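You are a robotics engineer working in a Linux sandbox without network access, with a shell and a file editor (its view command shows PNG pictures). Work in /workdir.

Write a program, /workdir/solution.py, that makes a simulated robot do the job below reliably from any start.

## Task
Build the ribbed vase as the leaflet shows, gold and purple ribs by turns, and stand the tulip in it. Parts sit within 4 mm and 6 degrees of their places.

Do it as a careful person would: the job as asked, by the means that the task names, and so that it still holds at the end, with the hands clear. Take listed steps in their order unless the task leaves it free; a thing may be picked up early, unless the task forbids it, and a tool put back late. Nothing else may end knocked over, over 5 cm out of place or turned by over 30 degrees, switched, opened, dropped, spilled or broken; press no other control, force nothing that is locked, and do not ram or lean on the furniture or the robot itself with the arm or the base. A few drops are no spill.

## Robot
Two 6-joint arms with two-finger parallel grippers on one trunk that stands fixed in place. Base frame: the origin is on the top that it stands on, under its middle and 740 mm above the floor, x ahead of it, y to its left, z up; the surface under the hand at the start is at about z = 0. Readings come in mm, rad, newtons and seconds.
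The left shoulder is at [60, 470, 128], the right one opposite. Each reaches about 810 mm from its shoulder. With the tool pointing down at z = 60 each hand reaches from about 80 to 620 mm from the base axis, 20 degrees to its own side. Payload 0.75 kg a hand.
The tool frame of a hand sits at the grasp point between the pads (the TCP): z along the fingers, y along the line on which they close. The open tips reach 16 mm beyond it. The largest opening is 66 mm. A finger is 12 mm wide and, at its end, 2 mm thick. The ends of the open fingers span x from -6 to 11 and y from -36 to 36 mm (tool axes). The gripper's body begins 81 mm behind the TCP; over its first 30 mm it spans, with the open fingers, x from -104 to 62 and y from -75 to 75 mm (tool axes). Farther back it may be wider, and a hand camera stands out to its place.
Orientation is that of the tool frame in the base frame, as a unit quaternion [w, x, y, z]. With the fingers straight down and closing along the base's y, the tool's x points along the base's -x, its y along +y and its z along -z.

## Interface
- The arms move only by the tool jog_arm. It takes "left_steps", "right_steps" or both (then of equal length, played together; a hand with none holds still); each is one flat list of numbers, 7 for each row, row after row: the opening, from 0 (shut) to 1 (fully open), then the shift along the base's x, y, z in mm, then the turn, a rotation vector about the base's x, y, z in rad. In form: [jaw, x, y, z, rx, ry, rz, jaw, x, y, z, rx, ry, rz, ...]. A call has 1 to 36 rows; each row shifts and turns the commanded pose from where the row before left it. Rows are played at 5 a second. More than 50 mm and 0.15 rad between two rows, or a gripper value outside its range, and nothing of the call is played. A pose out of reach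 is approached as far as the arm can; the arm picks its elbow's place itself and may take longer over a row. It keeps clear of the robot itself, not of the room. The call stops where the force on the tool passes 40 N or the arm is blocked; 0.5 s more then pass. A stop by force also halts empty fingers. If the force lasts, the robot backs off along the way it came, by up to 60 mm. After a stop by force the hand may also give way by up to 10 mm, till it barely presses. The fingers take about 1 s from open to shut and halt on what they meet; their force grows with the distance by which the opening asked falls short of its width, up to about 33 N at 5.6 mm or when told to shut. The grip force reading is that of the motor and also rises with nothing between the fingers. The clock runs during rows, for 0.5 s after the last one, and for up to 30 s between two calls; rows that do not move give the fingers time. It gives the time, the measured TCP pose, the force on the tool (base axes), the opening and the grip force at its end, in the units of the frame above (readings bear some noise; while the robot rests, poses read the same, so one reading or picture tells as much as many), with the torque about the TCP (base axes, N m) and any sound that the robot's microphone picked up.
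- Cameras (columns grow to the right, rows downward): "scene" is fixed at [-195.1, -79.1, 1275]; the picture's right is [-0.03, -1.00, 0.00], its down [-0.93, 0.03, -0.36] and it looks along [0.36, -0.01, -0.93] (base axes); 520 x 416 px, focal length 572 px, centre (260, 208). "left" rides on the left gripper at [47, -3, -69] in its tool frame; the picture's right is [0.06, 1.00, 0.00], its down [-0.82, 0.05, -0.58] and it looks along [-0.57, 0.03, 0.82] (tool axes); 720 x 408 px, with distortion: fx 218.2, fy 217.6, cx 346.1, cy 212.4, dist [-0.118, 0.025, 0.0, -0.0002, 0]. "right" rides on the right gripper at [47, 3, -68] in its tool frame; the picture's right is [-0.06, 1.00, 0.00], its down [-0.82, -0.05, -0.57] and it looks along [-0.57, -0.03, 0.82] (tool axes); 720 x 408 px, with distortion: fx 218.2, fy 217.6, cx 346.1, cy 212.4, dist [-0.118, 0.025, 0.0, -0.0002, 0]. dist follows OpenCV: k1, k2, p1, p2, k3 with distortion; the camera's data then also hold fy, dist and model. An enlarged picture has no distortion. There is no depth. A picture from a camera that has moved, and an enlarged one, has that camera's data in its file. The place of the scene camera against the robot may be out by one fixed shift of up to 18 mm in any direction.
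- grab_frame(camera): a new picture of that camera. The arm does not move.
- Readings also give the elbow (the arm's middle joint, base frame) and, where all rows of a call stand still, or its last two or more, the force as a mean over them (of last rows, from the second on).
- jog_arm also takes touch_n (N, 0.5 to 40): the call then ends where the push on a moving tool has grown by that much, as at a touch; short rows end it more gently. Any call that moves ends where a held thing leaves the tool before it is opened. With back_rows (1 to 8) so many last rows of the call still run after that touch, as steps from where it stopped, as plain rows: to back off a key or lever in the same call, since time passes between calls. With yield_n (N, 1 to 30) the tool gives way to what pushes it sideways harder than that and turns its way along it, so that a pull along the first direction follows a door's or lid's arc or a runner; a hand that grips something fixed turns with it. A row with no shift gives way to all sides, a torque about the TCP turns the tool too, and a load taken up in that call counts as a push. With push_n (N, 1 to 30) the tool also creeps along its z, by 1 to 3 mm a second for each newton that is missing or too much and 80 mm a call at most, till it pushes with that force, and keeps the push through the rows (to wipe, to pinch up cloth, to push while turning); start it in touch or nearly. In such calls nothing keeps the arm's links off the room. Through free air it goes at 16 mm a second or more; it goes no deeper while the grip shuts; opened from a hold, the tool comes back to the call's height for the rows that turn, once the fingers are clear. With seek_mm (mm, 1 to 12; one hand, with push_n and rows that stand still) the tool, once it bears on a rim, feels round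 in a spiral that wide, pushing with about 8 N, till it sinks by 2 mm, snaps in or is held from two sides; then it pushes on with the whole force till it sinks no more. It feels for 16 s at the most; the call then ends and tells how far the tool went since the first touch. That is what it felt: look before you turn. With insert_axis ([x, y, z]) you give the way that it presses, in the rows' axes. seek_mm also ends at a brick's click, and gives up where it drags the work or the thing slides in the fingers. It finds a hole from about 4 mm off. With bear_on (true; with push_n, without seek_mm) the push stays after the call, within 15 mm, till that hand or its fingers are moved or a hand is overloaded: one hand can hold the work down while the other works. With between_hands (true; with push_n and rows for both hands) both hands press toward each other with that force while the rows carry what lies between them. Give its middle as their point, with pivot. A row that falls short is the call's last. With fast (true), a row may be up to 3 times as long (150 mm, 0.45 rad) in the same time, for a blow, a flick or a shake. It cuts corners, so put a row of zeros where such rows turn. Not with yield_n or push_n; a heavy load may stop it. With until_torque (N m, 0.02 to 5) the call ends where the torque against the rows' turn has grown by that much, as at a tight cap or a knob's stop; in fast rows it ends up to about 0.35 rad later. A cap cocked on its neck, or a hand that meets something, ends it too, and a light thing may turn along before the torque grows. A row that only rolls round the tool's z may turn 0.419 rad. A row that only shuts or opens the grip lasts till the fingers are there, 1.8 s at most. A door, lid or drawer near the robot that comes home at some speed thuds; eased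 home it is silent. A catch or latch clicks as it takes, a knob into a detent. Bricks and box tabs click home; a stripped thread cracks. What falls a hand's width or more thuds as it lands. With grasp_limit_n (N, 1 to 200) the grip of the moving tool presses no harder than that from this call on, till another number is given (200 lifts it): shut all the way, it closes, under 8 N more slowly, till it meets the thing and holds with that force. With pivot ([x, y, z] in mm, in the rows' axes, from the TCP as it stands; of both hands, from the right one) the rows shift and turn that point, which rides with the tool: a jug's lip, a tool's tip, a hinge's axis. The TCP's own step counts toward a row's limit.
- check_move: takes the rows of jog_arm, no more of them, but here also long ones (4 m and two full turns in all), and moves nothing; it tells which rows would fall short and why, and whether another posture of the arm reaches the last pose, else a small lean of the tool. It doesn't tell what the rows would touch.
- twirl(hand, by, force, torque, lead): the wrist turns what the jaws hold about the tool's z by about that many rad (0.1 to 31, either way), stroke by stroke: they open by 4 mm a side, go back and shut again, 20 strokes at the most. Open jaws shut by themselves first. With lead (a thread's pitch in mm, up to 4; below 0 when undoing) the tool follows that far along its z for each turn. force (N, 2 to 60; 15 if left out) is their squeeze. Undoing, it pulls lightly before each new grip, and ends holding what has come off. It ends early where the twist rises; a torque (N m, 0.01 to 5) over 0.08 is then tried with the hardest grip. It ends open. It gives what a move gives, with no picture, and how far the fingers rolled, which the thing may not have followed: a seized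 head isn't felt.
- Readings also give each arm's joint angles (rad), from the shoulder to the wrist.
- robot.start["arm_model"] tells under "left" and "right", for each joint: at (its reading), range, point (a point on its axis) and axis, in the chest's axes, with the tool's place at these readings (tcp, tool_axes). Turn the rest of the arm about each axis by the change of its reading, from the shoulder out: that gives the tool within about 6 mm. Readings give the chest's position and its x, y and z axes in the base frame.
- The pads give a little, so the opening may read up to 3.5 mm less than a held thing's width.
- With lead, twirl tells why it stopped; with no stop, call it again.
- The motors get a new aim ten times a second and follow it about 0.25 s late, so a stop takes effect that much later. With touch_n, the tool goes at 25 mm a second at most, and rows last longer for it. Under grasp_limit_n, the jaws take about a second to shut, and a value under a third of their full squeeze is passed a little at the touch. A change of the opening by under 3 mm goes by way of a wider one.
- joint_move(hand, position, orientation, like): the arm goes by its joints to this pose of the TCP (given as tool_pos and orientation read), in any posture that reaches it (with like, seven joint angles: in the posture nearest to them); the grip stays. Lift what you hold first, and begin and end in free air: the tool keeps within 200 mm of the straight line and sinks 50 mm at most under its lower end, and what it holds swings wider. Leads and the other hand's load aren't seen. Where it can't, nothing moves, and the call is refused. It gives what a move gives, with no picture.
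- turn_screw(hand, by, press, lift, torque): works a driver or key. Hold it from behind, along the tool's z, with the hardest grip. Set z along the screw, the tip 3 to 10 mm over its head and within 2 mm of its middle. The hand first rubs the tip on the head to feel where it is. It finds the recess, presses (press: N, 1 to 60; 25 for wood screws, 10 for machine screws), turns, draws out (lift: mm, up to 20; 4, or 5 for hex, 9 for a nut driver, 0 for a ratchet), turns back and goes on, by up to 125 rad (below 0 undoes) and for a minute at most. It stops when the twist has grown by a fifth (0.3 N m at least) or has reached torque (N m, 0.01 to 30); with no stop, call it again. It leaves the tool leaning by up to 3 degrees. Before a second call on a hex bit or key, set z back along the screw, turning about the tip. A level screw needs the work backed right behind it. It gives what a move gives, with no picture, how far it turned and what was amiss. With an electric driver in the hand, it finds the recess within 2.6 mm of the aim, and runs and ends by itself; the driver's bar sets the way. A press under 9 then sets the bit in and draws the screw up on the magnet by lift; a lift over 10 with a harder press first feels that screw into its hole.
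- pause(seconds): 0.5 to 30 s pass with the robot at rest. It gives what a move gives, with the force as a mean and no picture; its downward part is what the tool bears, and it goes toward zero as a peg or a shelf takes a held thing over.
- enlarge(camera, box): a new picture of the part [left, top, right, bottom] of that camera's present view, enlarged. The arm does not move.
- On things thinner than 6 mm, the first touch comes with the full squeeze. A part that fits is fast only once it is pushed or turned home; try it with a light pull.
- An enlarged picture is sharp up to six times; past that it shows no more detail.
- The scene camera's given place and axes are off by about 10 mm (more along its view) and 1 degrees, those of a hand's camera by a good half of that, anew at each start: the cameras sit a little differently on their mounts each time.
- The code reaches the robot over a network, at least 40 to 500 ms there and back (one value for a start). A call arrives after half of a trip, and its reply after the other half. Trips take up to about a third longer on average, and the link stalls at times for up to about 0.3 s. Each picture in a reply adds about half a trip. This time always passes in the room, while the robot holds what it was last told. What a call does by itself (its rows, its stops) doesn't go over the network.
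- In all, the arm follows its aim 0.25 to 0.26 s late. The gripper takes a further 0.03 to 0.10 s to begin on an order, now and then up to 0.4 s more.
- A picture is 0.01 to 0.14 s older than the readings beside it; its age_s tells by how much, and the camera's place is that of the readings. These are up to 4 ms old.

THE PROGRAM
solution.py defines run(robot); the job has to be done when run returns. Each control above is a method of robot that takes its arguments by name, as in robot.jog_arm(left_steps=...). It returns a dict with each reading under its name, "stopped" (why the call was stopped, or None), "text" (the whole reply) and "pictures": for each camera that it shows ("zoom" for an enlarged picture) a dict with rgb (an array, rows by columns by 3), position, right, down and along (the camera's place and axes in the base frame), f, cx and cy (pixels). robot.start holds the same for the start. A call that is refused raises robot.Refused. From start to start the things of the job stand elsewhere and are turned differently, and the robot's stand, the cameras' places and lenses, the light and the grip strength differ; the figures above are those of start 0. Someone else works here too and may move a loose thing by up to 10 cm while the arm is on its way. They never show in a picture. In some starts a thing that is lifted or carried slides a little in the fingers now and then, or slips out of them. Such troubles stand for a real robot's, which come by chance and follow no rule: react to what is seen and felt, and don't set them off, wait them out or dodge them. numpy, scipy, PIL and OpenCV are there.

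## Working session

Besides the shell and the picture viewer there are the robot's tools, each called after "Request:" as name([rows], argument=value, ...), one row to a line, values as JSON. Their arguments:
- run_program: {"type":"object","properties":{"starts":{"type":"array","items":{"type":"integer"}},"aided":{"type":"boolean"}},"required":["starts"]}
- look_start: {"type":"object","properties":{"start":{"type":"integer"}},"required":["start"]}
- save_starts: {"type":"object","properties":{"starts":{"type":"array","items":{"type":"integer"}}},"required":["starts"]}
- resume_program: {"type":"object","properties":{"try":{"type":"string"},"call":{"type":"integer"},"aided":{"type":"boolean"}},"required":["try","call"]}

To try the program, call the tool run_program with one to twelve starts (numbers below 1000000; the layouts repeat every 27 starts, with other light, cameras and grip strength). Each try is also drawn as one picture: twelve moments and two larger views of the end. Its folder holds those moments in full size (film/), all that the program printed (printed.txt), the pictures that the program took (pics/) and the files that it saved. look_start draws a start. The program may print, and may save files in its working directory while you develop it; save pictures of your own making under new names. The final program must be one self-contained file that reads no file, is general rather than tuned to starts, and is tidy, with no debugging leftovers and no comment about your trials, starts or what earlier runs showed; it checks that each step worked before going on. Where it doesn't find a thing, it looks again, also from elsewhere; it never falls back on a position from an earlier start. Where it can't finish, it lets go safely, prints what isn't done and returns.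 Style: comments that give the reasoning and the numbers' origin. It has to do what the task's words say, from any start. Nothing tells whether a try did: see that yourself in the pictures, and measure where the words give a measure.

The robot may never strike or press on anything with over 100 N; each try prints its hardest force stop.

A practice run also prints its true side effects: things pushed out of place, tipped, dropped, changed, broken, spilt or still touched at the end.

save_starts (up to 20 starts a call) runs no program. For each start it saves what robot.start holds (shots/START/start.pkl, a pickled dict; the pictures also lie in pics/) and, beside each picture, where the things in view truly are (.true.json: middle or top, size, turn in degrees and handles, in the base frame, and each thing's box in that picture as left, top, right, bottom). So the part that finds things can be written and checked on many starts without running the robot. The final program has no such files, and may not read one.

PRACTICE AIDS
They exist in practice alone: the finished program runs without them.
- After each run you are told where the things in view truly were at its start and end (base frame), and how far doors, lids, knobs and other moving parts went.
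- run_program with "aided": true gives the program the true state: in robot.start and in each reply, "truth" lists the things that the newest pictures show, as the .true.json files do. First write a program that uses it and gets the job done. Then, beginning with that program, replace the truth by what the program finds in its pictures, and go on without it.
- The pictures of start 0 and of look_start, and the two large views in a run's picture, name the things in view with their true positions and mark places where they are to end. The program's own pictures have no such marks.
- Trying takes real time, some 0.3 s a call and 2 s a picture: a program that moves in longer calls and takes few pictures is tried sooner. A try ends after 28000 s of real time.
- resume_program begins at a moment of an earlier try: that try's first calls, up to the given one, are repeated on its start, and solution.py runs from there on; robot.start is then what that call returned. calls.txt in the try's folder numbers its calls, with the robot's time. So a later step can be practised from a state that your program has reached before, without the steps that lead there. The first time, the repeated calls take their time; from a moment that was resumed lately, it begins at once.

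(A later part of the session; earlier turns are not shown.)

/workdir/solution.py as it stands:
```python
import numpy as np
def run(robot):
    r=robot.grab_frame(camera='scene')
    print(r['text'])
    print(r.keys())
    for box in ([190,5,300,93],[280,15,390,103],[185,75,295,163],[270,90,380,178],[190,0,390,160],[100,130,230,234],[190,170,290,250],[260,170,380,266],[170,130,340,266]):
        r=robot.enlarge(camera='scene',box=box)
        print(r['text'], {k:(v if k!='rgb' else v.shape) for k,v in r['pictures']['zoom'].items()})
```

View /tmp/a.png

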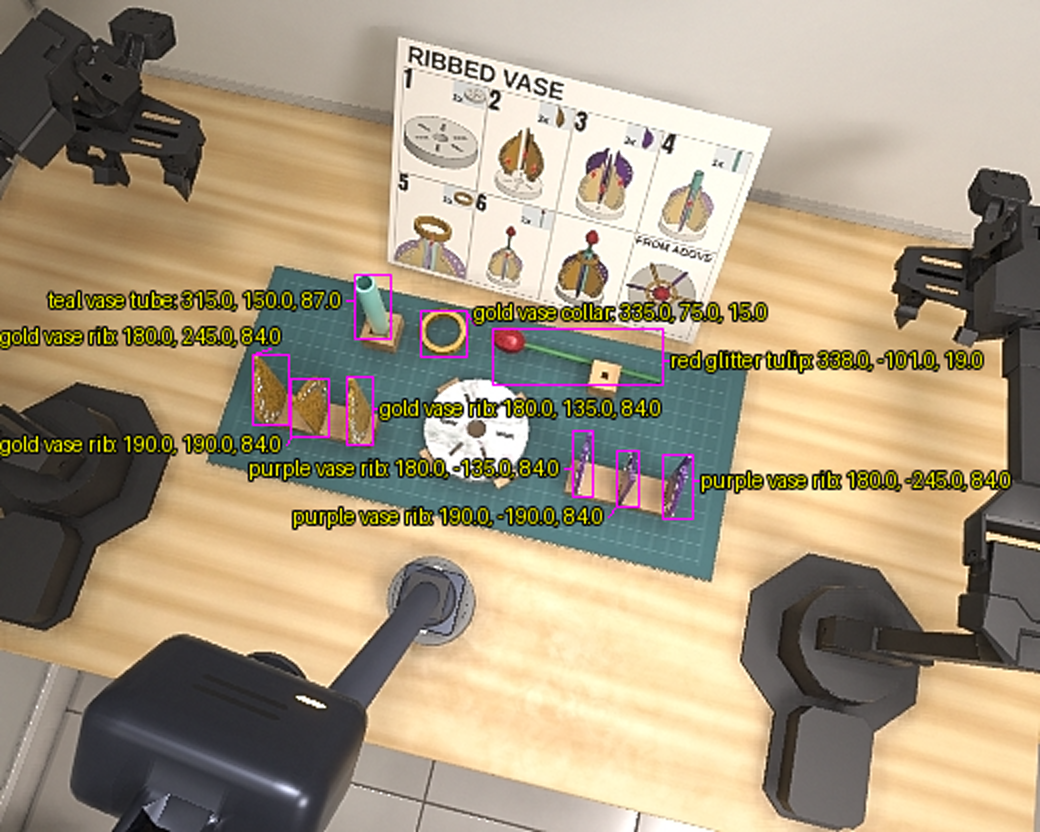

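View /workdir/runs/003_start3/film.png

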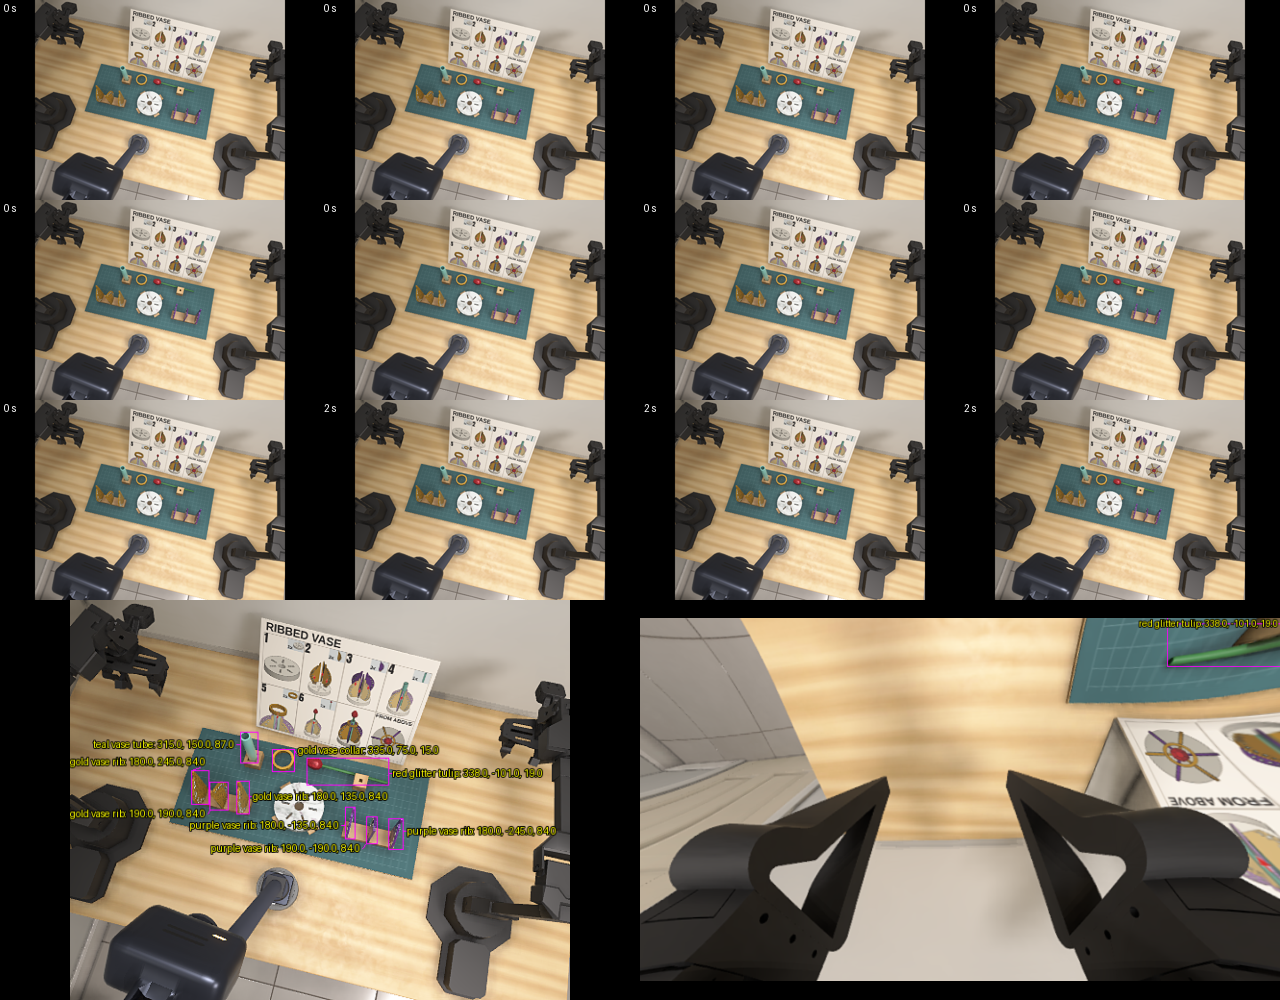

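View /tmp/m1.png

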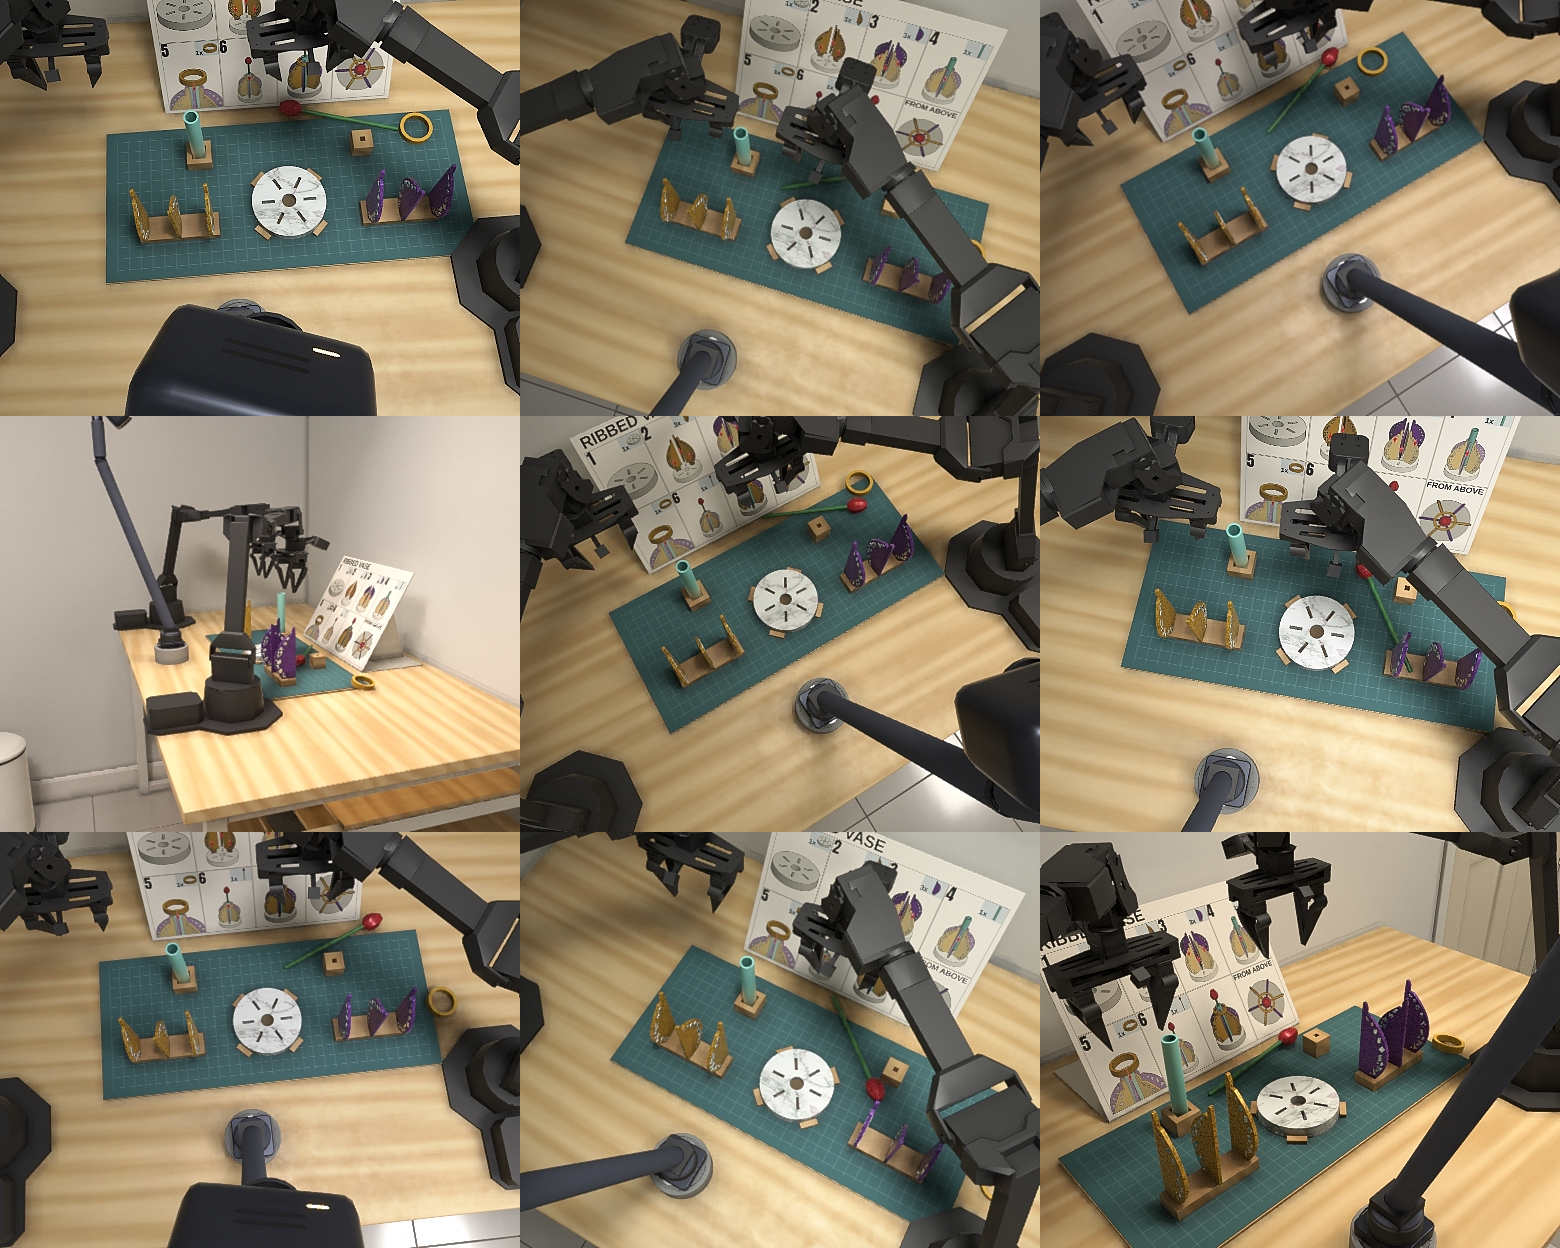

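View /tmp/m2.png

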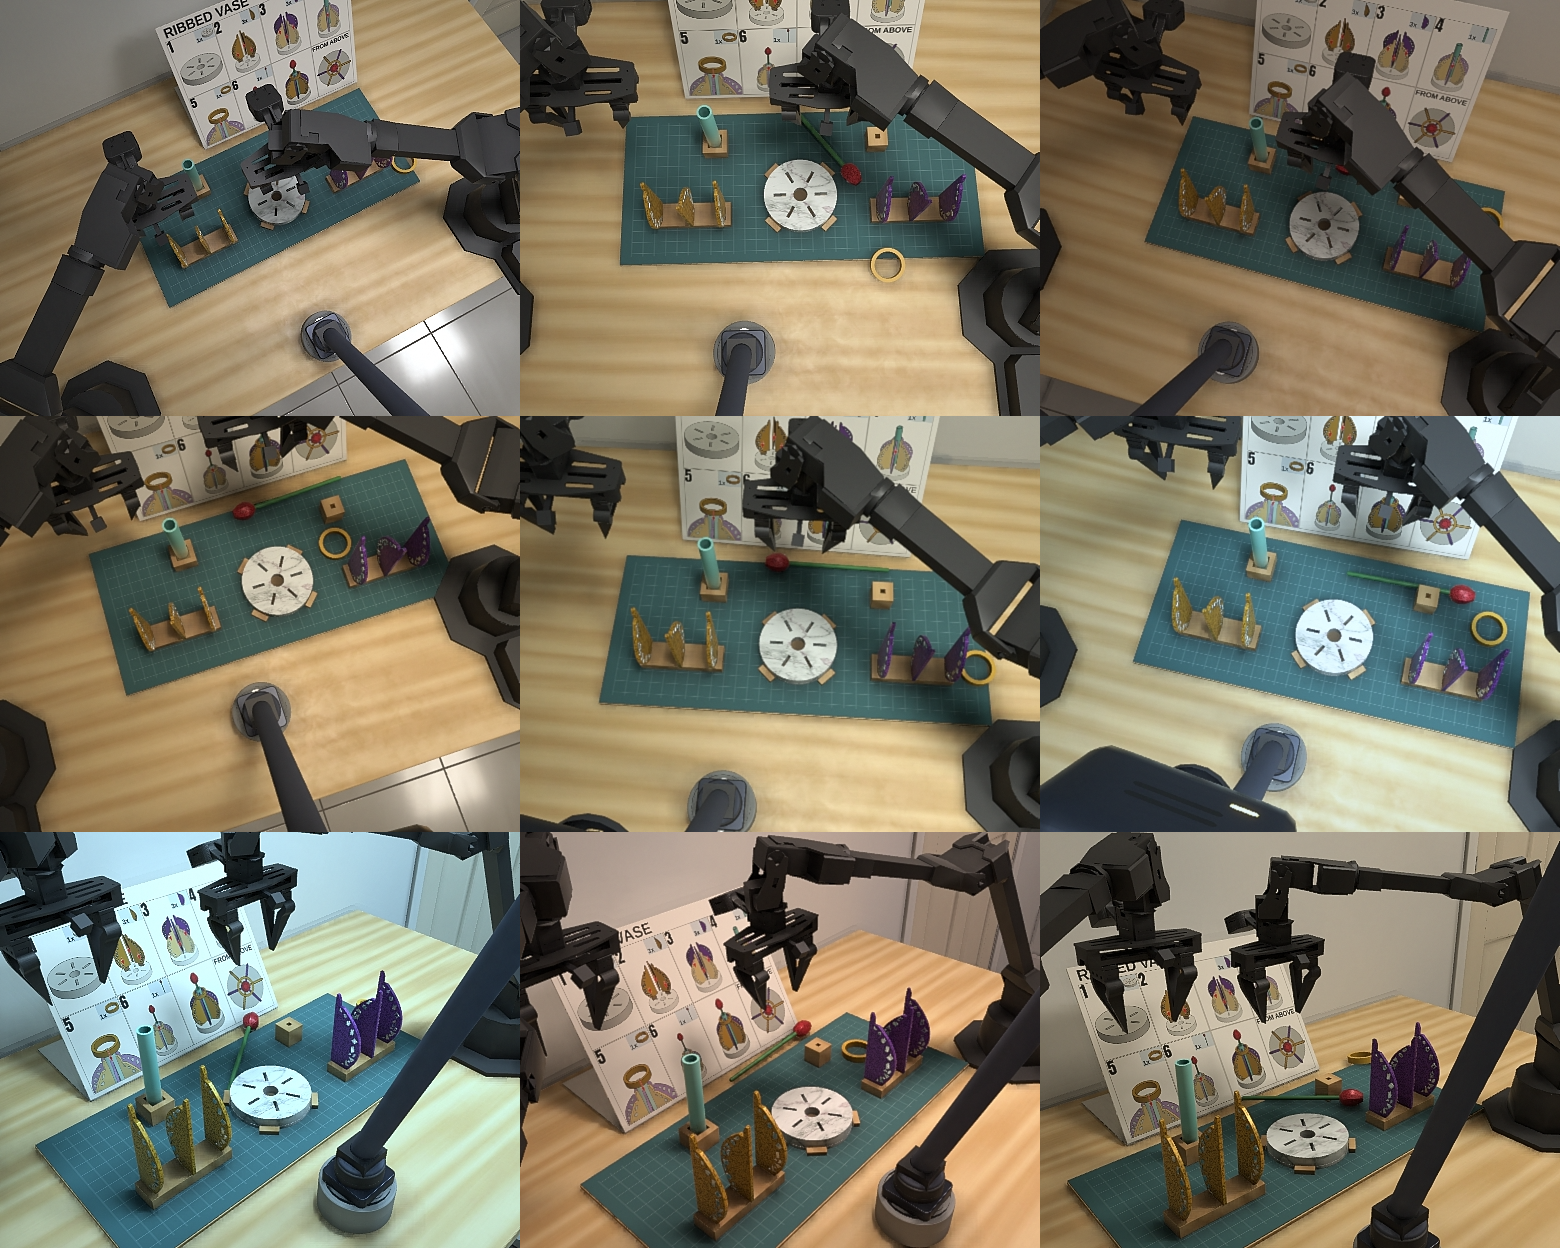

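```bash
mkdir -p /workdir/dev; cd /workdir; cat > dev/probe_base.py <<'E'
import numpy as np, pickle, time
from scipy.spatial.transform import Rotation as Rot
def q2R(q): return Rot.from_quat([q[1],q[2],q[3],q[0]]).as_matrix()
def R2q(R):
    x,y,z,w=Rot.from_matrix(R).as_quat(); return [float(w),float(x),float(y),float(z)]
DOWN=np.diag([-1.,1,-1])
def Rz(a): return Rot.from_euler('z',a,degrees=True).as_matrix()
def Ry(a): return Rot.from_euler('y',a,degrees=True).as_matrix()
def Rx(a): return Rot.from_euler('x',a,degrees=True).as_matrix()
class P:
    def __init__(s,robot):
        s.r=robot; s.last=robot.start; s.log=[('start',{},robot.start)]
        s.cmd={h:(np.array(s.last[h+'_tool_pos'],float),q2R(s.last[h+'_orientation'])) for h in('left','right')}
        s.jaw={'left':1.,'right':1.}
    def call(s,name,**k):
        t=time.time()
        r=getattr(s.r,name)(**k)
        s.log.append((name,k,r))
        if 'left_tool_pos' in r: s.last=r
        s.dt=time.time()-t
        return r
    def pose(s,h): return np.array(s.last[h+'_tool_pos'],float),q2R(s.last[h+'_orientation'])
    def go(s,h,p=None,R=None,jaw=None,step=30,hold=1,**k):
        p0,R0=s.cmd[h]
        p=p0 if p is None else np.array(p,float); R=R0 if R is None else R
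        if jaw is not None: s.jaw[h]=jaw
        d=p-p0; w=Rot.from_matrix(R@R0.T).as_rotvec()
        n=max(1,int(np.ceil(max(np.linalg.norm(d)/step,np.linalg.norm(w)/0.12))))
        rows=[[s.jaw[h],*(d/n),*(w/n)]]*n+[[s.jaw[h],0,0,0,0,0,0]]*hold
        for i in range(0,len(rows),36):
            r=s.call('jog_arm',**{h+'_steps':[float(x) for row in rows[i:i+36] for x in row]},**k)
        s.cmd[h]=(p,R)
        pm,Rm=s.pose(h)
        print(h,'go',p.round(1),'err',(pm-p).round(1),np.degrees(Rot.from_matrix(Rm@R.T).as_rotvec()).round(1),'F',r[h+'_wrist_force'],'stop',r['stopped'],list(r['pictures']),'t',r['time_s'],'dt %.1f'%s.dt)
        return r
    def save(s): pickle.dump(s.log,open('log.pkl','wb'))
E
cat dev/probe_base.py > solution.py; cat >> solution.py <<'E'
def run(robot):
    s=P(robot)
    try:
        r=s.go('right',hold=2); print(r['text'])
        s.go('right',hold=2)
        s.go('right',[300,-250,260])
        s.go('right',[250,-30,230]); s.call('grab_frame',camera='right')
        r=s.go('right',[250,-10,130]); print(r['text']); s.call('grab_frame',camera='right')
        r=s.call('enlarge',camera='right',box=[226,10,466,146]); print(r['text'],{k:(v if k!='rgb' else v.shape) for k,v in r['pictures']['zoom'].items()},s.dt)
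        s.go('right',[240,-10,70]); s.call('grab_frame',camera='right')
        r=s.call('enlarge',camera='right',box=[226,10,466,146])
        p=np.array([240,-10,70.])
        for d in ([1,0,0],[1,0,0],[1,0,0],[1,0,0],[1,0,0],[-1,0,0],[-1,0,0],[-1,0,0],[-1,0,0],[-1,0,0],[0,1,0],[0,1,0],[0,1,0],[0,1,0],[0,-1,0],[0,-1,0],[0,-1,0],[0,-1,0],[0,0,2],[0,0,2],[0,0,2],[0,0,-2],[0,0,-2],[0,0,-2]):
            p=p+d; s.go('right',p)
        s.go('right',[250,-10,230])
        # look at the purple rib from the side
        s.go('right',[190,-20,200],Rz(-90)@DOWN)
        s.go('right',[190,-60,110],Rz(-90)@Ry(-25)@DOWN); s.call('grab_frame',camera='right')
        r=s.call('check_move',right_steps=[1,300,300,0,0,0,0]); print(r['text'],r.keys())
    finally:
        s.save()
E
```

```text
(no output)
```

Request:
run_program(starts=[3], aided=true)

```text
start 3: the program ran to its end; ended at 43 s after 40 calls; force stops 0; side effects: none; picture: runs/005_start3/film.png
truly, at the start (base frame, mm): gold vase rib middle [180.0, 135.0, 84.0], turned -180.0 degrees; purple vase rib middle [180.0, -135.0, 84.0], turned -180.0 degrees; gold vase rib middle [190.0, 190.0, 84.0], turned 0.0 degrees; purple vase rib middle [190.0, -190.0, 84.0], turned 0.0 degrees; gold vase rib middle [180.0, 245.0, 84.0], turned -180.0 degrees; purple vase rib middle [180.0, -245.0, 84.0], turned -180.0 degrees; teal vase tube middle [315.0, 150.0, 87.0], turned -90.0 degrees; gold vase collar middle [335.0, 75.0, 15.0], turned 8.0 degrees; red glitter tulip middle [338.0, -101.0, 19.0], turned 179.0 degrees
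truly, at the end (base frame, mm): gold vase rib middle [180.0, 135.0, 84.0], turned -180.0 degrees; purple vase rib middle [180.0, -135.0, 84.0], turned -180.0 degrees; gold vase rib middle [190.0, 190.0, 84.0], turned 0.0 degrees; purple vase rib middle [190.0, -190.0, 84.0], turned 0.0 degrees; gold vase rib middle [180.0, 245.0, 84.0], turned -180.0 degrees; purple vase rib middle [180.0, -245.0, 84.0], turned -180.0 degrees; teal vase tube middle [315.0, 150.0, 87.0], turned -90.0 degrees; gold vase collar middle [335.0, 75.0, 15.0], turned 8.0 degrees; red glitter tulip middle [338.0, -101.0, 19.0], turned 179.0 degrees; marble vase foot middle [215.0, 0.0, 19.0], turned -90.0 degrees; teal project board middle [240.0, 0.0, 22.0], turned -90.0 degrees; vase leaflet middle [504.0, -39.0, 133.0], turned -93.0 degrees
.0, 1.5] stop None [] t 18.1 dt 0.9
right go [242. -10.  70.] err [ 1.7 -2.2 -1.7] [-0.9 -0.7  0. ] F [1.6, 1.1, 2.1] stop None [] t 19.1 dt 0.9
right go [241. -10.  70.] err [ 1.5 -2.1 -2. ] [-0.9 -0.7  0. ] F [0.5, -0.5, 1.6] stop None [] t 20.0 dt 0.9
right go [240. -10.  70.] err [ 2.4 -2.1 -2.1] [-0.9 -0.7  0. ] F [0.6, -0.3, 2.2] stop None [] t 21.0 dt 0.9
right go [240.  -9.  70.] err [ 1.7 -2.7 -2.2] [-0.9 -0.7  0. ] F [-3.9, -10.8, -0.9] stop None [] t 22.0 dt 0.9
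right go [240.  -8.  70.] err [ 1.7 -3.6 -2.2] [-0.9 -0.7  0. ] F [-4.2, -10.6, -1.6] stop None [] t 23.0 dt 1.4
right go [240.  -7.  70.] err [ 2.1 -3.1 -1.1] [-0.9 -0.7  0. ] F [-5.2, -14.1, -2.0] stop None [] t 24.0 dt 0.9
right go [240.  -6.  70.] err [ 1.  -3.5 -1.3] [-0.9 -0.7  0. ] F [-3.8, -10.2, -0.7] stop None [] t 25.0 dt 0.9
right go [240.  -7.  70.] err [ 1.  -2.4 -1.3] [-0.9 -0.7  0. ] F [-0.4, -3.5, 1.4] stop None [] t 25.9 dt 0.9
right go [240.  -8.  70.] err [ 1.  -1.4 -1.4] [-0.9 -0.7  0. ] F [-1.6, -3.2, 0.9] stop None [] t 26.9 dt 0.9
right go [240.  -9.  70.] err [ 1.  -0.5 -1.6] [-0.9 -0.7  0. ] F [1.0, 3.9, 2.2] stop None [] t 27.9 dt 0.8
right go [240. -10.  70.] err [ 0.9  0.4 -1.8] [-1.  -0.7  0. ] F [0.3, 2.1, 2.8] stop None [] t 28.9 dt 1.3
right go [240. -10.  72.] err [ 0.6 -1.1 -5.3] [-1.3 -0.6  0.1] F [1.9, 5.8, 0.8] stop None [] t 29.9 dt 0.9
right go [240. -10.  74.] err [ 0.6 -1.3 -7.4] [-1.3 -0.5  0.1] F [0.9, 2.4, -0.4] stop None [] t 30.9 dt 0.9
right go [240. -10.  76.] err [ 0.2 -2.1 -9.4] [-1.5 -0.3  0.1] F [1.2, 1.5, -1.1] stop None [] t 31.9 dt 0.9
right go [240. -10.  74.] err [ 0.2 -2.1 -7.3] [-1.5 -0.3  0.1] F [1.0, 3.1, 0.4] stop None [] t 32.8 dt 0.9
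right go [240. -10.  72.] err [ 0.4 -1.9 -5.9] [-1.4 -0.5  0. ] F [3.1, 8.9, 2.4] stop None [] t 33.8 dt 0.9
right go [240. -10.  70.] err [ 0.4 -1.8 -4.6] [-1.3 -0.5  0. ] F [2.7, 7.8, 2.6] stop None [] t 34.8 dt 1.4
right go [250. -10. 230.] err [-1.2  1.  -0.2] [-0.9 -0.7  0. ] F [-7.8, -19.1, -9.5] stop None [] t 37.0 dt 1.8
right go [190. -20. 200.] err [  3.9   2.  -15.1] [-3.6  0.7  0.1] F [5.8, 18.2, 4.6] stop None [] t 40.8 dt 3.2
right go [190. -60. 110.] err [ 0.9 -0.8  1. ] [-1.2  0.4  0.1] F [-3.0, -6.4, 0.2] stop None [] t 42.4 dt 1.9
right hand would fall short: row 1 (row 1: joint 5 at its end (1 is at the shoulder); short by 349.0 mm and 0.0 rad; no clear posture reaches the last pose from here) dict_keys(['stopped', 'text', 'right hand would fall short', 'truth', 'pictures'])
```

```bash
cd /workdir; head -c 4500 runs/005_start3/printed.txt; ls runs/005_start3 runs/005_start3/pics; python3 - <<'E'
import cv2,glob,numpy as np
f=sorted(glob.glob('runs/005_start3/pics/*.png'))[3:]
ims=[cv2.imread(x) for x in f]
print([i.shape for i in ims])
cv2.imwrite('/tmp/a.png',np.vstack([np.hstack(ims[0:2]),np.hstack(ims[2:4]),np.hstack(ims[4:6])]))
E
```

```text
right go [ 395.8 -469.5  204.9] err [0.  0.3 0. ] [0. 0. 0.] F [0.1, 1.1, -0.1] stop None [] t 1.3 dt 1.0
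time_s: 1.3
left_tool_pos: [338.0, 368.1, 260.1]
left_orientation: [-0.004, 0.001, 1.0, 0.002]
left_wrist_force: [-1.4, 0.1, -1.6]
left_mean force: [-1.21, 0.04, -1.29]
left_torque: [0.01, -0.14, 0.02]
left_finger_gap: 66.0
left_finger_force: 0.1
left_joint angles: [0.351, -0.199, 0.0, 1.682, 0.0, 1.667, 0.347]
left_elbow: [60.8, 471.7, 435.5]
right_tool_pos: [395.8, -469.2, 204.9]
right_orientation: [-0.004, -0.002, 1.0, 0.001]
right_wrist_force: [0.1, 1.1, -0.1]
right_mean force: [-0.27, 0.38, 0.32]
right_torque: [-0.06, 0.09, -0.02]
right_finger_gap: 66.1
right_finger_force: 0.1
right_joint angles: [0.002, -0.068, 0.0, 1.728, 0.003, 1.491, -0.003]
right_elbow: [98.4, -468.0, 431.0]
right joints allow a turn about the tool's z of: [2.967, -2.967]
chest position: [0.1, 0.1, 128.0]
chest axes: [[1.0, 0.0, 0.0], [0.0, 1.0, 0.0], [0.0, 0.0, 1.0]]
right go [ 395.8 -469.5  204.9] err [0.  0.3 0. ] [0. 0. 0.] F [0.1, -0.2, 0.9] stop None [] t 2.5 dt 0.9
right go [ 300. -250.  260.] err [ 1.  -3.1  2.8] [-0.5 -0.5  0.1] F [-6.3, -6.8, -7.4] stop None [] t 5.1 dt 2.3
right go [250. -30. 230.] err [ 1.3 -3.9 -0.7] [-0.9 -0.7  0. ] F [-6.8, -15.8, -7.5] stop None [] t 7.4 dt 2.5
right go [250. -10. 130.] err [3.6 0.2 2.9] [-0.5 -0.8  0.1] F [1.3, 2.3, 4.9] stop None [] t 9.2 dt 1.4
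time_s: 9.2
left_tool_pos: [338.0, 368.2, 260.2]
left_orientation: [-0.004, 0.001, 1.0, 0.002]
left_wrist_force: [-0.4, -0.4, -0.8]
left_torque: [0.02, -0.13, 0.03]
left_finger_gap: 66.0
left_finger_force: 0.0
left_joint angles: [0.351, -0.199, 0.0, 1.682, 0.0, 1.669, 0.347]
left_elbow: [60.8, 471.7, 435.5]
right_tool_pos: [253.6, -9.8, 132.9]
right_orientation: [0.003, -0.003, 1.0, -0.003]
right_wrist_force: [1.3, 2.3, 4.9]
right_torque: [-0.27, 0.07, 0.02]
right_finger_gap: 66.1
right_finger_force: 0.0
right_joint angles: [1.175, 0.522, 0.0, 1.134, -0.007, 1.489, 1.169]
right_elbow: [140.0, -285.1, 356.9]
right joints allow a turn about the tool's z of: [1.745, -4.189]
chest position: [0.1, 0.1, 128.0]
chest axes: [[1.0, 0.0, 0.0], [0.0, 1.0, 0.0], [0.0, 0.0, 1.0]]
2.51 times; it has an f, cx and cy of its own {'position': array([206.4,  -5.2, 200.4]), 'right': array([ 0.0558,  0.9984, -0.0062]), 'down': array([ 0.8139, -0.0419,  0.5795]), 'along': array([ 0.5783, -0.0374, -0.8149]), 'f': 548.6, 'cx': 359.9, 'cy': 580.6, 'age_s': 0.119, 'rgb': (411, 720, 3)} 0.879950761795044
right go [240. -10.  70.] err [ 2.2 -1.4  2.6] [-0.5 -0.9  0.1] F [1.2, 2.4, 4.5] stop None [] t 10.9 dt 1.4
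right go [241. -10.  70.] err [ 1.1 -1.5  2.1] [-0.6 -0.8  0.1] F [1.3, 1.2, 3.5] stop None [] t 12.2 dt 0.9
right go [242. -10.  70.] err [ 0.  -1.9  0.4] [-0.7 -0.8  0.1] F [-2.1, -4.7, 1.7] stop None [] t 13.2 dt 0.9
right go [243. -10.  70.] err [-0.9 -1.9  0.2] [-0.7 -0.8  0.1] F [-2.6, -3.7, 2.2] stop None [] t 14.1 dt 0.9
right go [244. -10.  70.] err [-0.8 -2.2 -0.1] [-0.7 -0.7  0. ] F [-3.2, -6.6, 1.6] stop None [] t 15.1 dt 1.0
right go [245. -10.  70.] err [-1.5 -2.3 -1.4] [-0.9 -0.7  0. ] F [-4.9, -11.2, 0.6] stop None [] t 16.1 dt 0.9
right go [244. -10.  70.] err [-0.3 -2.2 -1.4] [-0.9 -0.7  0. ] F [-2.8, -6.1, 1.5] stop None [] t 17.1 dt 1.4
right go [243. -10.  70.] err [ 0.8 -2.2 -1.5] [-0.9 -0.7  0. ] F [-2.0, -3.0, 1.5] stop None [] t 18.1 dt 0.9
right go [242. -10.  70.] err [ 1.7 -2.2 -1.7] [-0.9 -0.7  0. ] F [1.6, 1.1, 2.1] stop None [] t 19.1 dt 0.9
right go [241. -10.  70.] err [ 1.5 -2.1 -2. ] [-0.9 -0.7  0. ] F [0.5, -0.5, 1.6] stop None [] t 20.0 dt 0.9
right go [240. -10.  70.] err [ 2.4 -2.1 -2.1] [-0.9 -0.7  0. ] F [0.6, -0.3, 2.2] stop None [] t 21.0 dt 0.9
right go [240.  -9.  70.] err [ 1.7 -2.7 -2.2] [-0.9 -0.7  0. ] F [-3.9, -10.8, -0.9] stop None [] t 22.0 dt 0.9
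right go [240.  -8.  70.] err [ 1.7 -3.6 -2.2] [-0.9 -0.7  0. ] F [-4.2, -10.6, -1.6] stop None [] t 23.0 dt 1.4
right go [240.  -7.  70.] err [ 2.1 -3.1 -1.1] [-0.9 -0.7  0. ] F [-5.2, -14.1, -2.0] stop None [] t 24.0 dt 0.9
right go [240.  -6.  70.] err [ 1.  -3.5 -1.3] [-0.9 -0.7  0. ] F [-3.8, -10.2, -0.7] stop None [] t 25.0 dt 0.9
right go [240.  -7.  70.] err [ 1.  -2.4 -1.3] [-0.9 -0.7  0. ] F [-0.4, -3.5, 1.4] stop None [] t 25.9 dt 0.9
right go [240.  -8.  70.] err [ 1.  -1.4 -1.4] [-0.9 -0.7  0. ] F [-1.6, -3.2, 0.9] stop None [] t 26.9 dt 0.9
right go [240.  -9.  70.] err [ 1.  -0.5 -1.6] [-0.9 -0.7  0. ] F [1.0, 3.9, 2.2] stop None [] t 27.9 dt 0.8
right goruns/005_start3:
calls.txt
film
film.png
log.pkl
pics
printed.txt
solution.py

runs/005_start3/pics:
000_left.json
000_left.png
000_right.json
000_right.png
000_scene.json
000_scene.png
006_right.json
006_right.png
008_right.json
008_right.png
009_zoom.json
009_zoom.png
012_right.json
012_right.png
013_zoom.json
013_zoom.png
046_right.json
046_right.png
[(408, 720, 3), (408, 720, 3), (411, 720, 3), (408, 720, 3), (411, 720, 3), (408, 720, 3)]Traceback (most recent call last):
  File "<stdin>", line 5, in <module>
    return _nx.concatenate(arrs, 1, dtype=dtype, casting=casting)
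           ~~~~~~~~~~~~~~~^^^^^^^^^^^^^^^^^^^^^^^^^^^^^^^^^^^^^^^
ValueError: all the input array dimensions except for the concatenation axis must match exactly, but along dimension 0, the array at index 0 has size 411 and the array at index 1 has size 408
```

View /tmp/a.png

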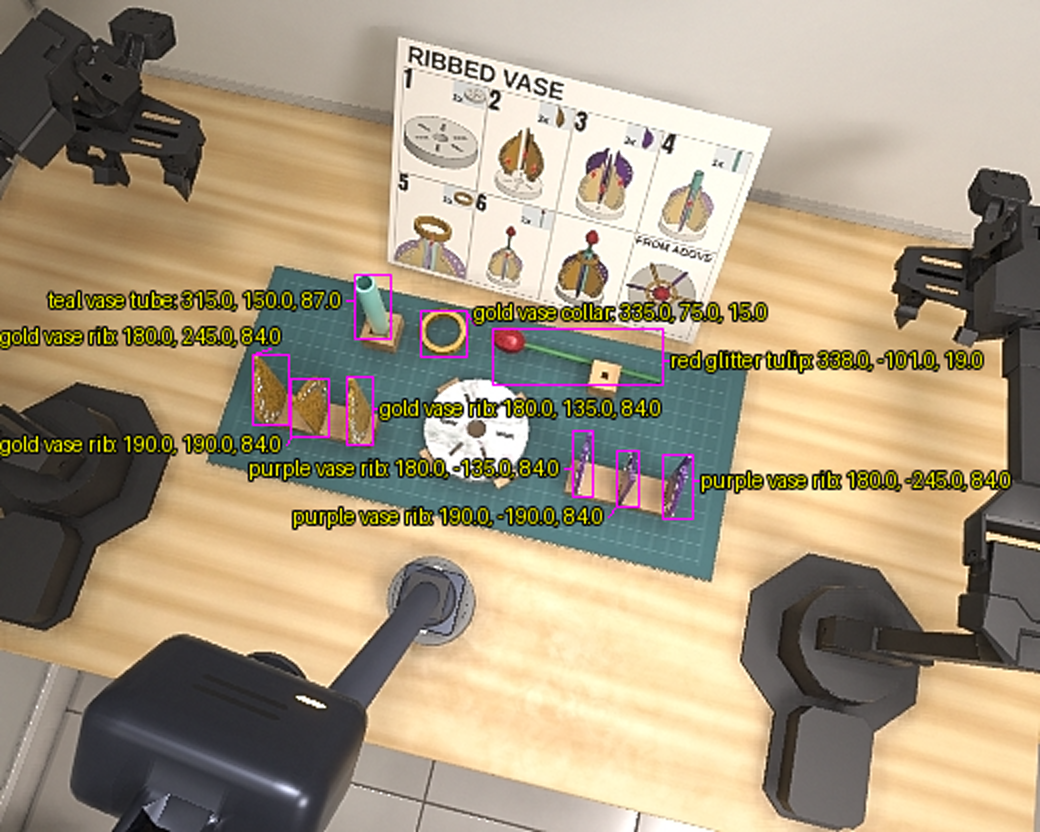

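```bash
cd /workdir; cat > dev/mont.py <<'E'
import cv2,numpy as np,sys
def mont(ims,cols,out='/tmp/a.png',scale=1.0):
    h=max(i.shape[0] for i in ims); w=max(i.shape[1] for i in ims)
    rows=(len(ims)+cols-1)//cols
    M=np.zeros((rows*h,cols*w,3),np.uint8)
    for k,i in enumerate(ims):
        if i.ndim==2: i=np.dstack([i]*3)
        M[k//cols*h:k//cols*h+i.shape[0],k%cols*w:k%cols*w+i.shape[1]]=i
    if scale!=1: M=cv2.resize(M,None,fx=scale,fy=scale,interpolation=cv2.INTER_AREA if scale<1 else cv2.INTER_CUBIC)
    cv2.imwrite(out,M)
if __name__=='__main__':
    mont([cv2.imread(f) for f in sys.argv[3:]],int(sys.argv[1]),scale=float(sys.argv[2]))
E
python3 dev/mont.py 2 1 $(ls runs/005_start3/pics/*.png | tail -6)
```

```text
(no output)
```

View /tmp/a.png

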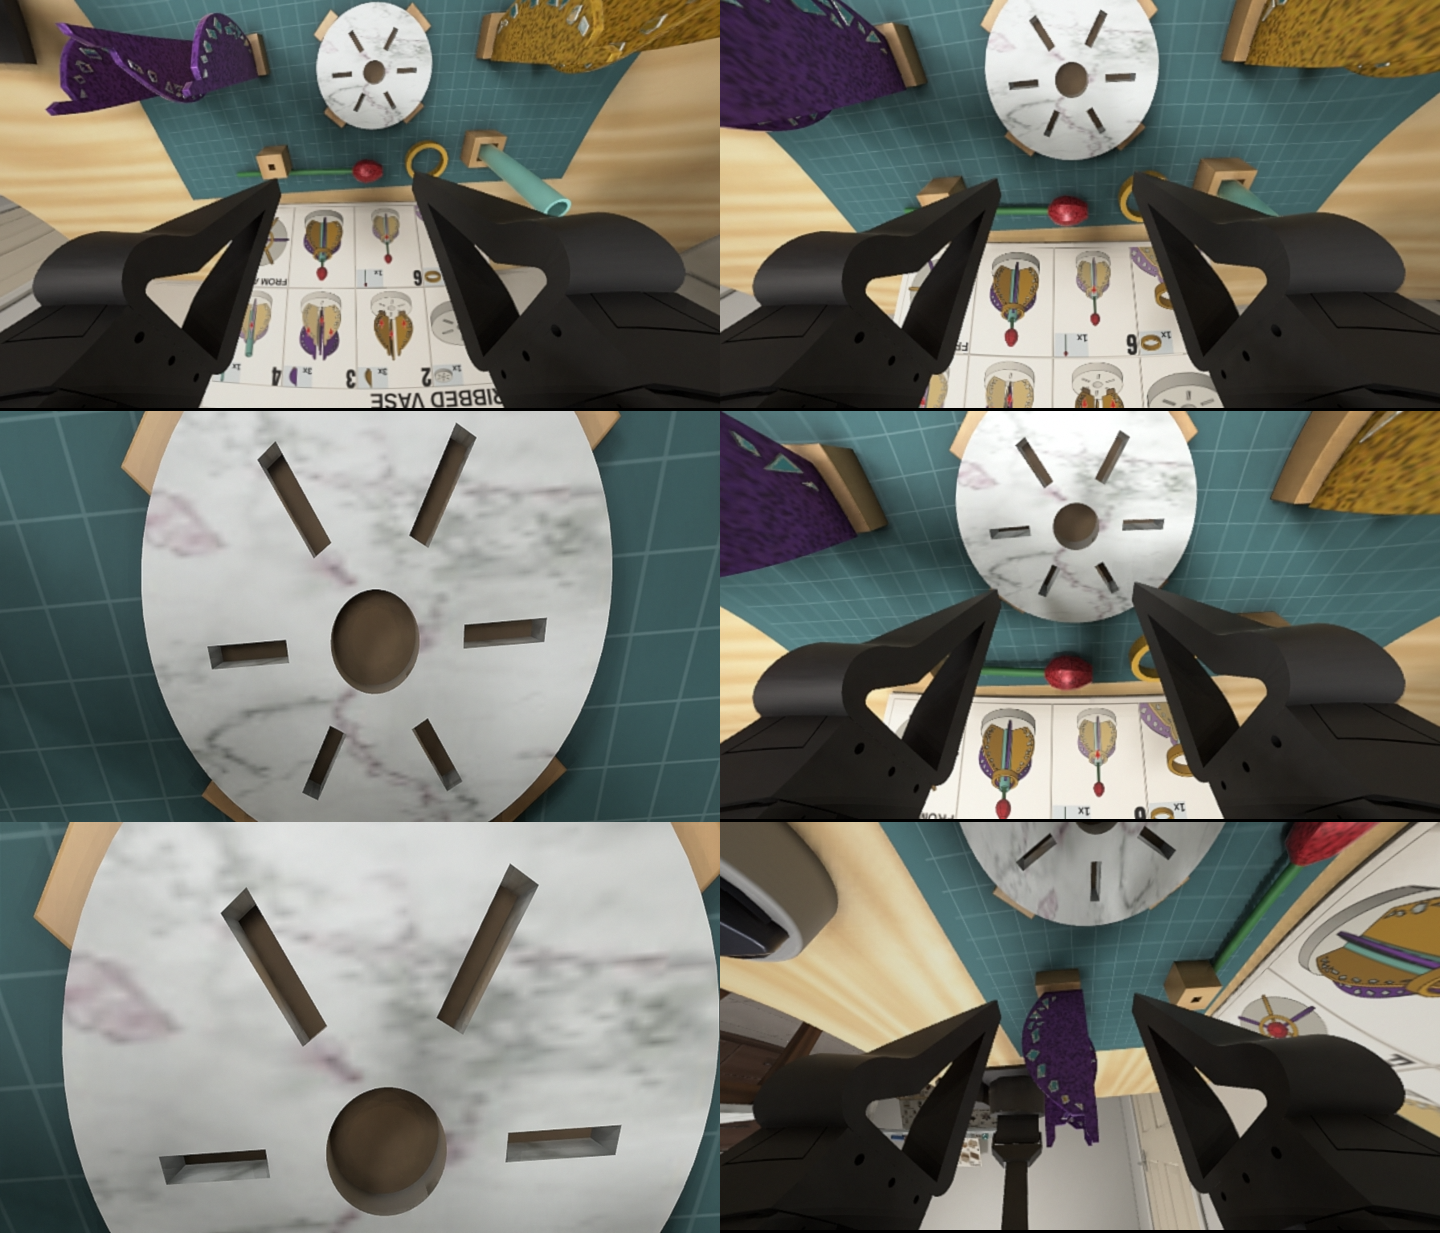

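```bash
cd /workdir; cat > dev/v0.py <<'E'
import numpy as np, cv2
from scipy.spatial.transform import Rotation as Rot
from scipy import ndimage as ndi
class View:
    def __init__(s,pic):
        s.rgb=np.asarray(pic['rgb']); s.h,s.w=s.rgb.shape[:2]
        s.f=np.array([pic['f'],pic.get('fy',pic['f'])]); s.c=np.array([pic['cx'],pic['cy']])-0.5
        d=pic.get('dist'); s.k=(0,0,0,0) if d is None else tuple(d[:4])
        R=np.array([pic['right'],pic['down'],pic['along']],float).T
        U,_,V=np.linalg.svd(R); s.R=U@V; s.p=np.array(pic['position'],float)
    def distort(s,x):
        k1,k2,p1,p2=s.k; r2=(x*x).sum(-1); X,Y=x[...,0],x[...,1]
        g=1+k1*r2+k2*r2*r2
        return np.stack([X*g+2*p1*X*Y+p2*(r2+2*X*X),Y*g+p1*(r2+2*Y*Y)+2*p2*X*Y],-1)
    def pix(s,P):
        c=(np.asarray(P,float)-s.p)@s.R
        z=np.where(c[...,2:]>1,c[...,2:],np.nan)
        return s.distort(c[...,:2]/z)*s.f+s.c
    def unit(s,uv):
        d=(np.asarray(uv,float)-s.c)/s.f; x=d.copy()
        for _ in range(12): x=x+(d-s.distort(x))*0.8
        return np.concatenate([x,np.ones_like(x[...,:1])],-1)
    def on_plane(s,uv,z):
        r=s.unit(uv)@s.R.T
        return s.p+r*((z-s.p[2])/r[...,2:])
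    def rect(s,x0,x1,y0,y1,z,res):
        X,Y=np.meshgrid(np.arange(x1,x0,-res),np.arange(y1,y0,-res),indexing='ij')
        uv=np.nan_to_num(s.pix(np.stack([X,Y,0*X+z],-1)),nan=-9).astype(np.float32)
        return cv2.remap(s.rgb,uv[...,0],uv[...,1],cv2.INTER_CUBIC)
def pics(path):
    import pickle
    L=pickle.load(open(path,'rb')); out=[]; last=None
    for n,k,r in L:
        if 'left_tool_pos' in r: last=r
        for c,p in r['pictures'].items():
            out.append(dict(cam=k.get('camera',c),kind=c,pic=p,state=last,truth=r.get('truth')))
    return out
E
cat > /tmp/a.py <<'E'
import sys; sys.path.insert(0,'dev')
from v0 import *; from mont import mont
import json
def load(n):
    p=json.load(open(n+'.json')); p['rgb']=cv2.imread(n+'.png')[...,::-1].copy(); return p
ims=[]
for n in ('007','009','010'):
    v=View(load(f'runs/003_start3/pics/{n}_zoom'))
    ims.append(v.rect(80,400,-340,340,8,0.45))
im=np.maximum(ims[0],ims[1]); m=(im.sum(2)==0); im[m]=ims[2][m]
cv2.imwrite('/tmp/a.png',im[...,::-1])
E
python3 /tmp/a.py
```

```text
(no output)
```

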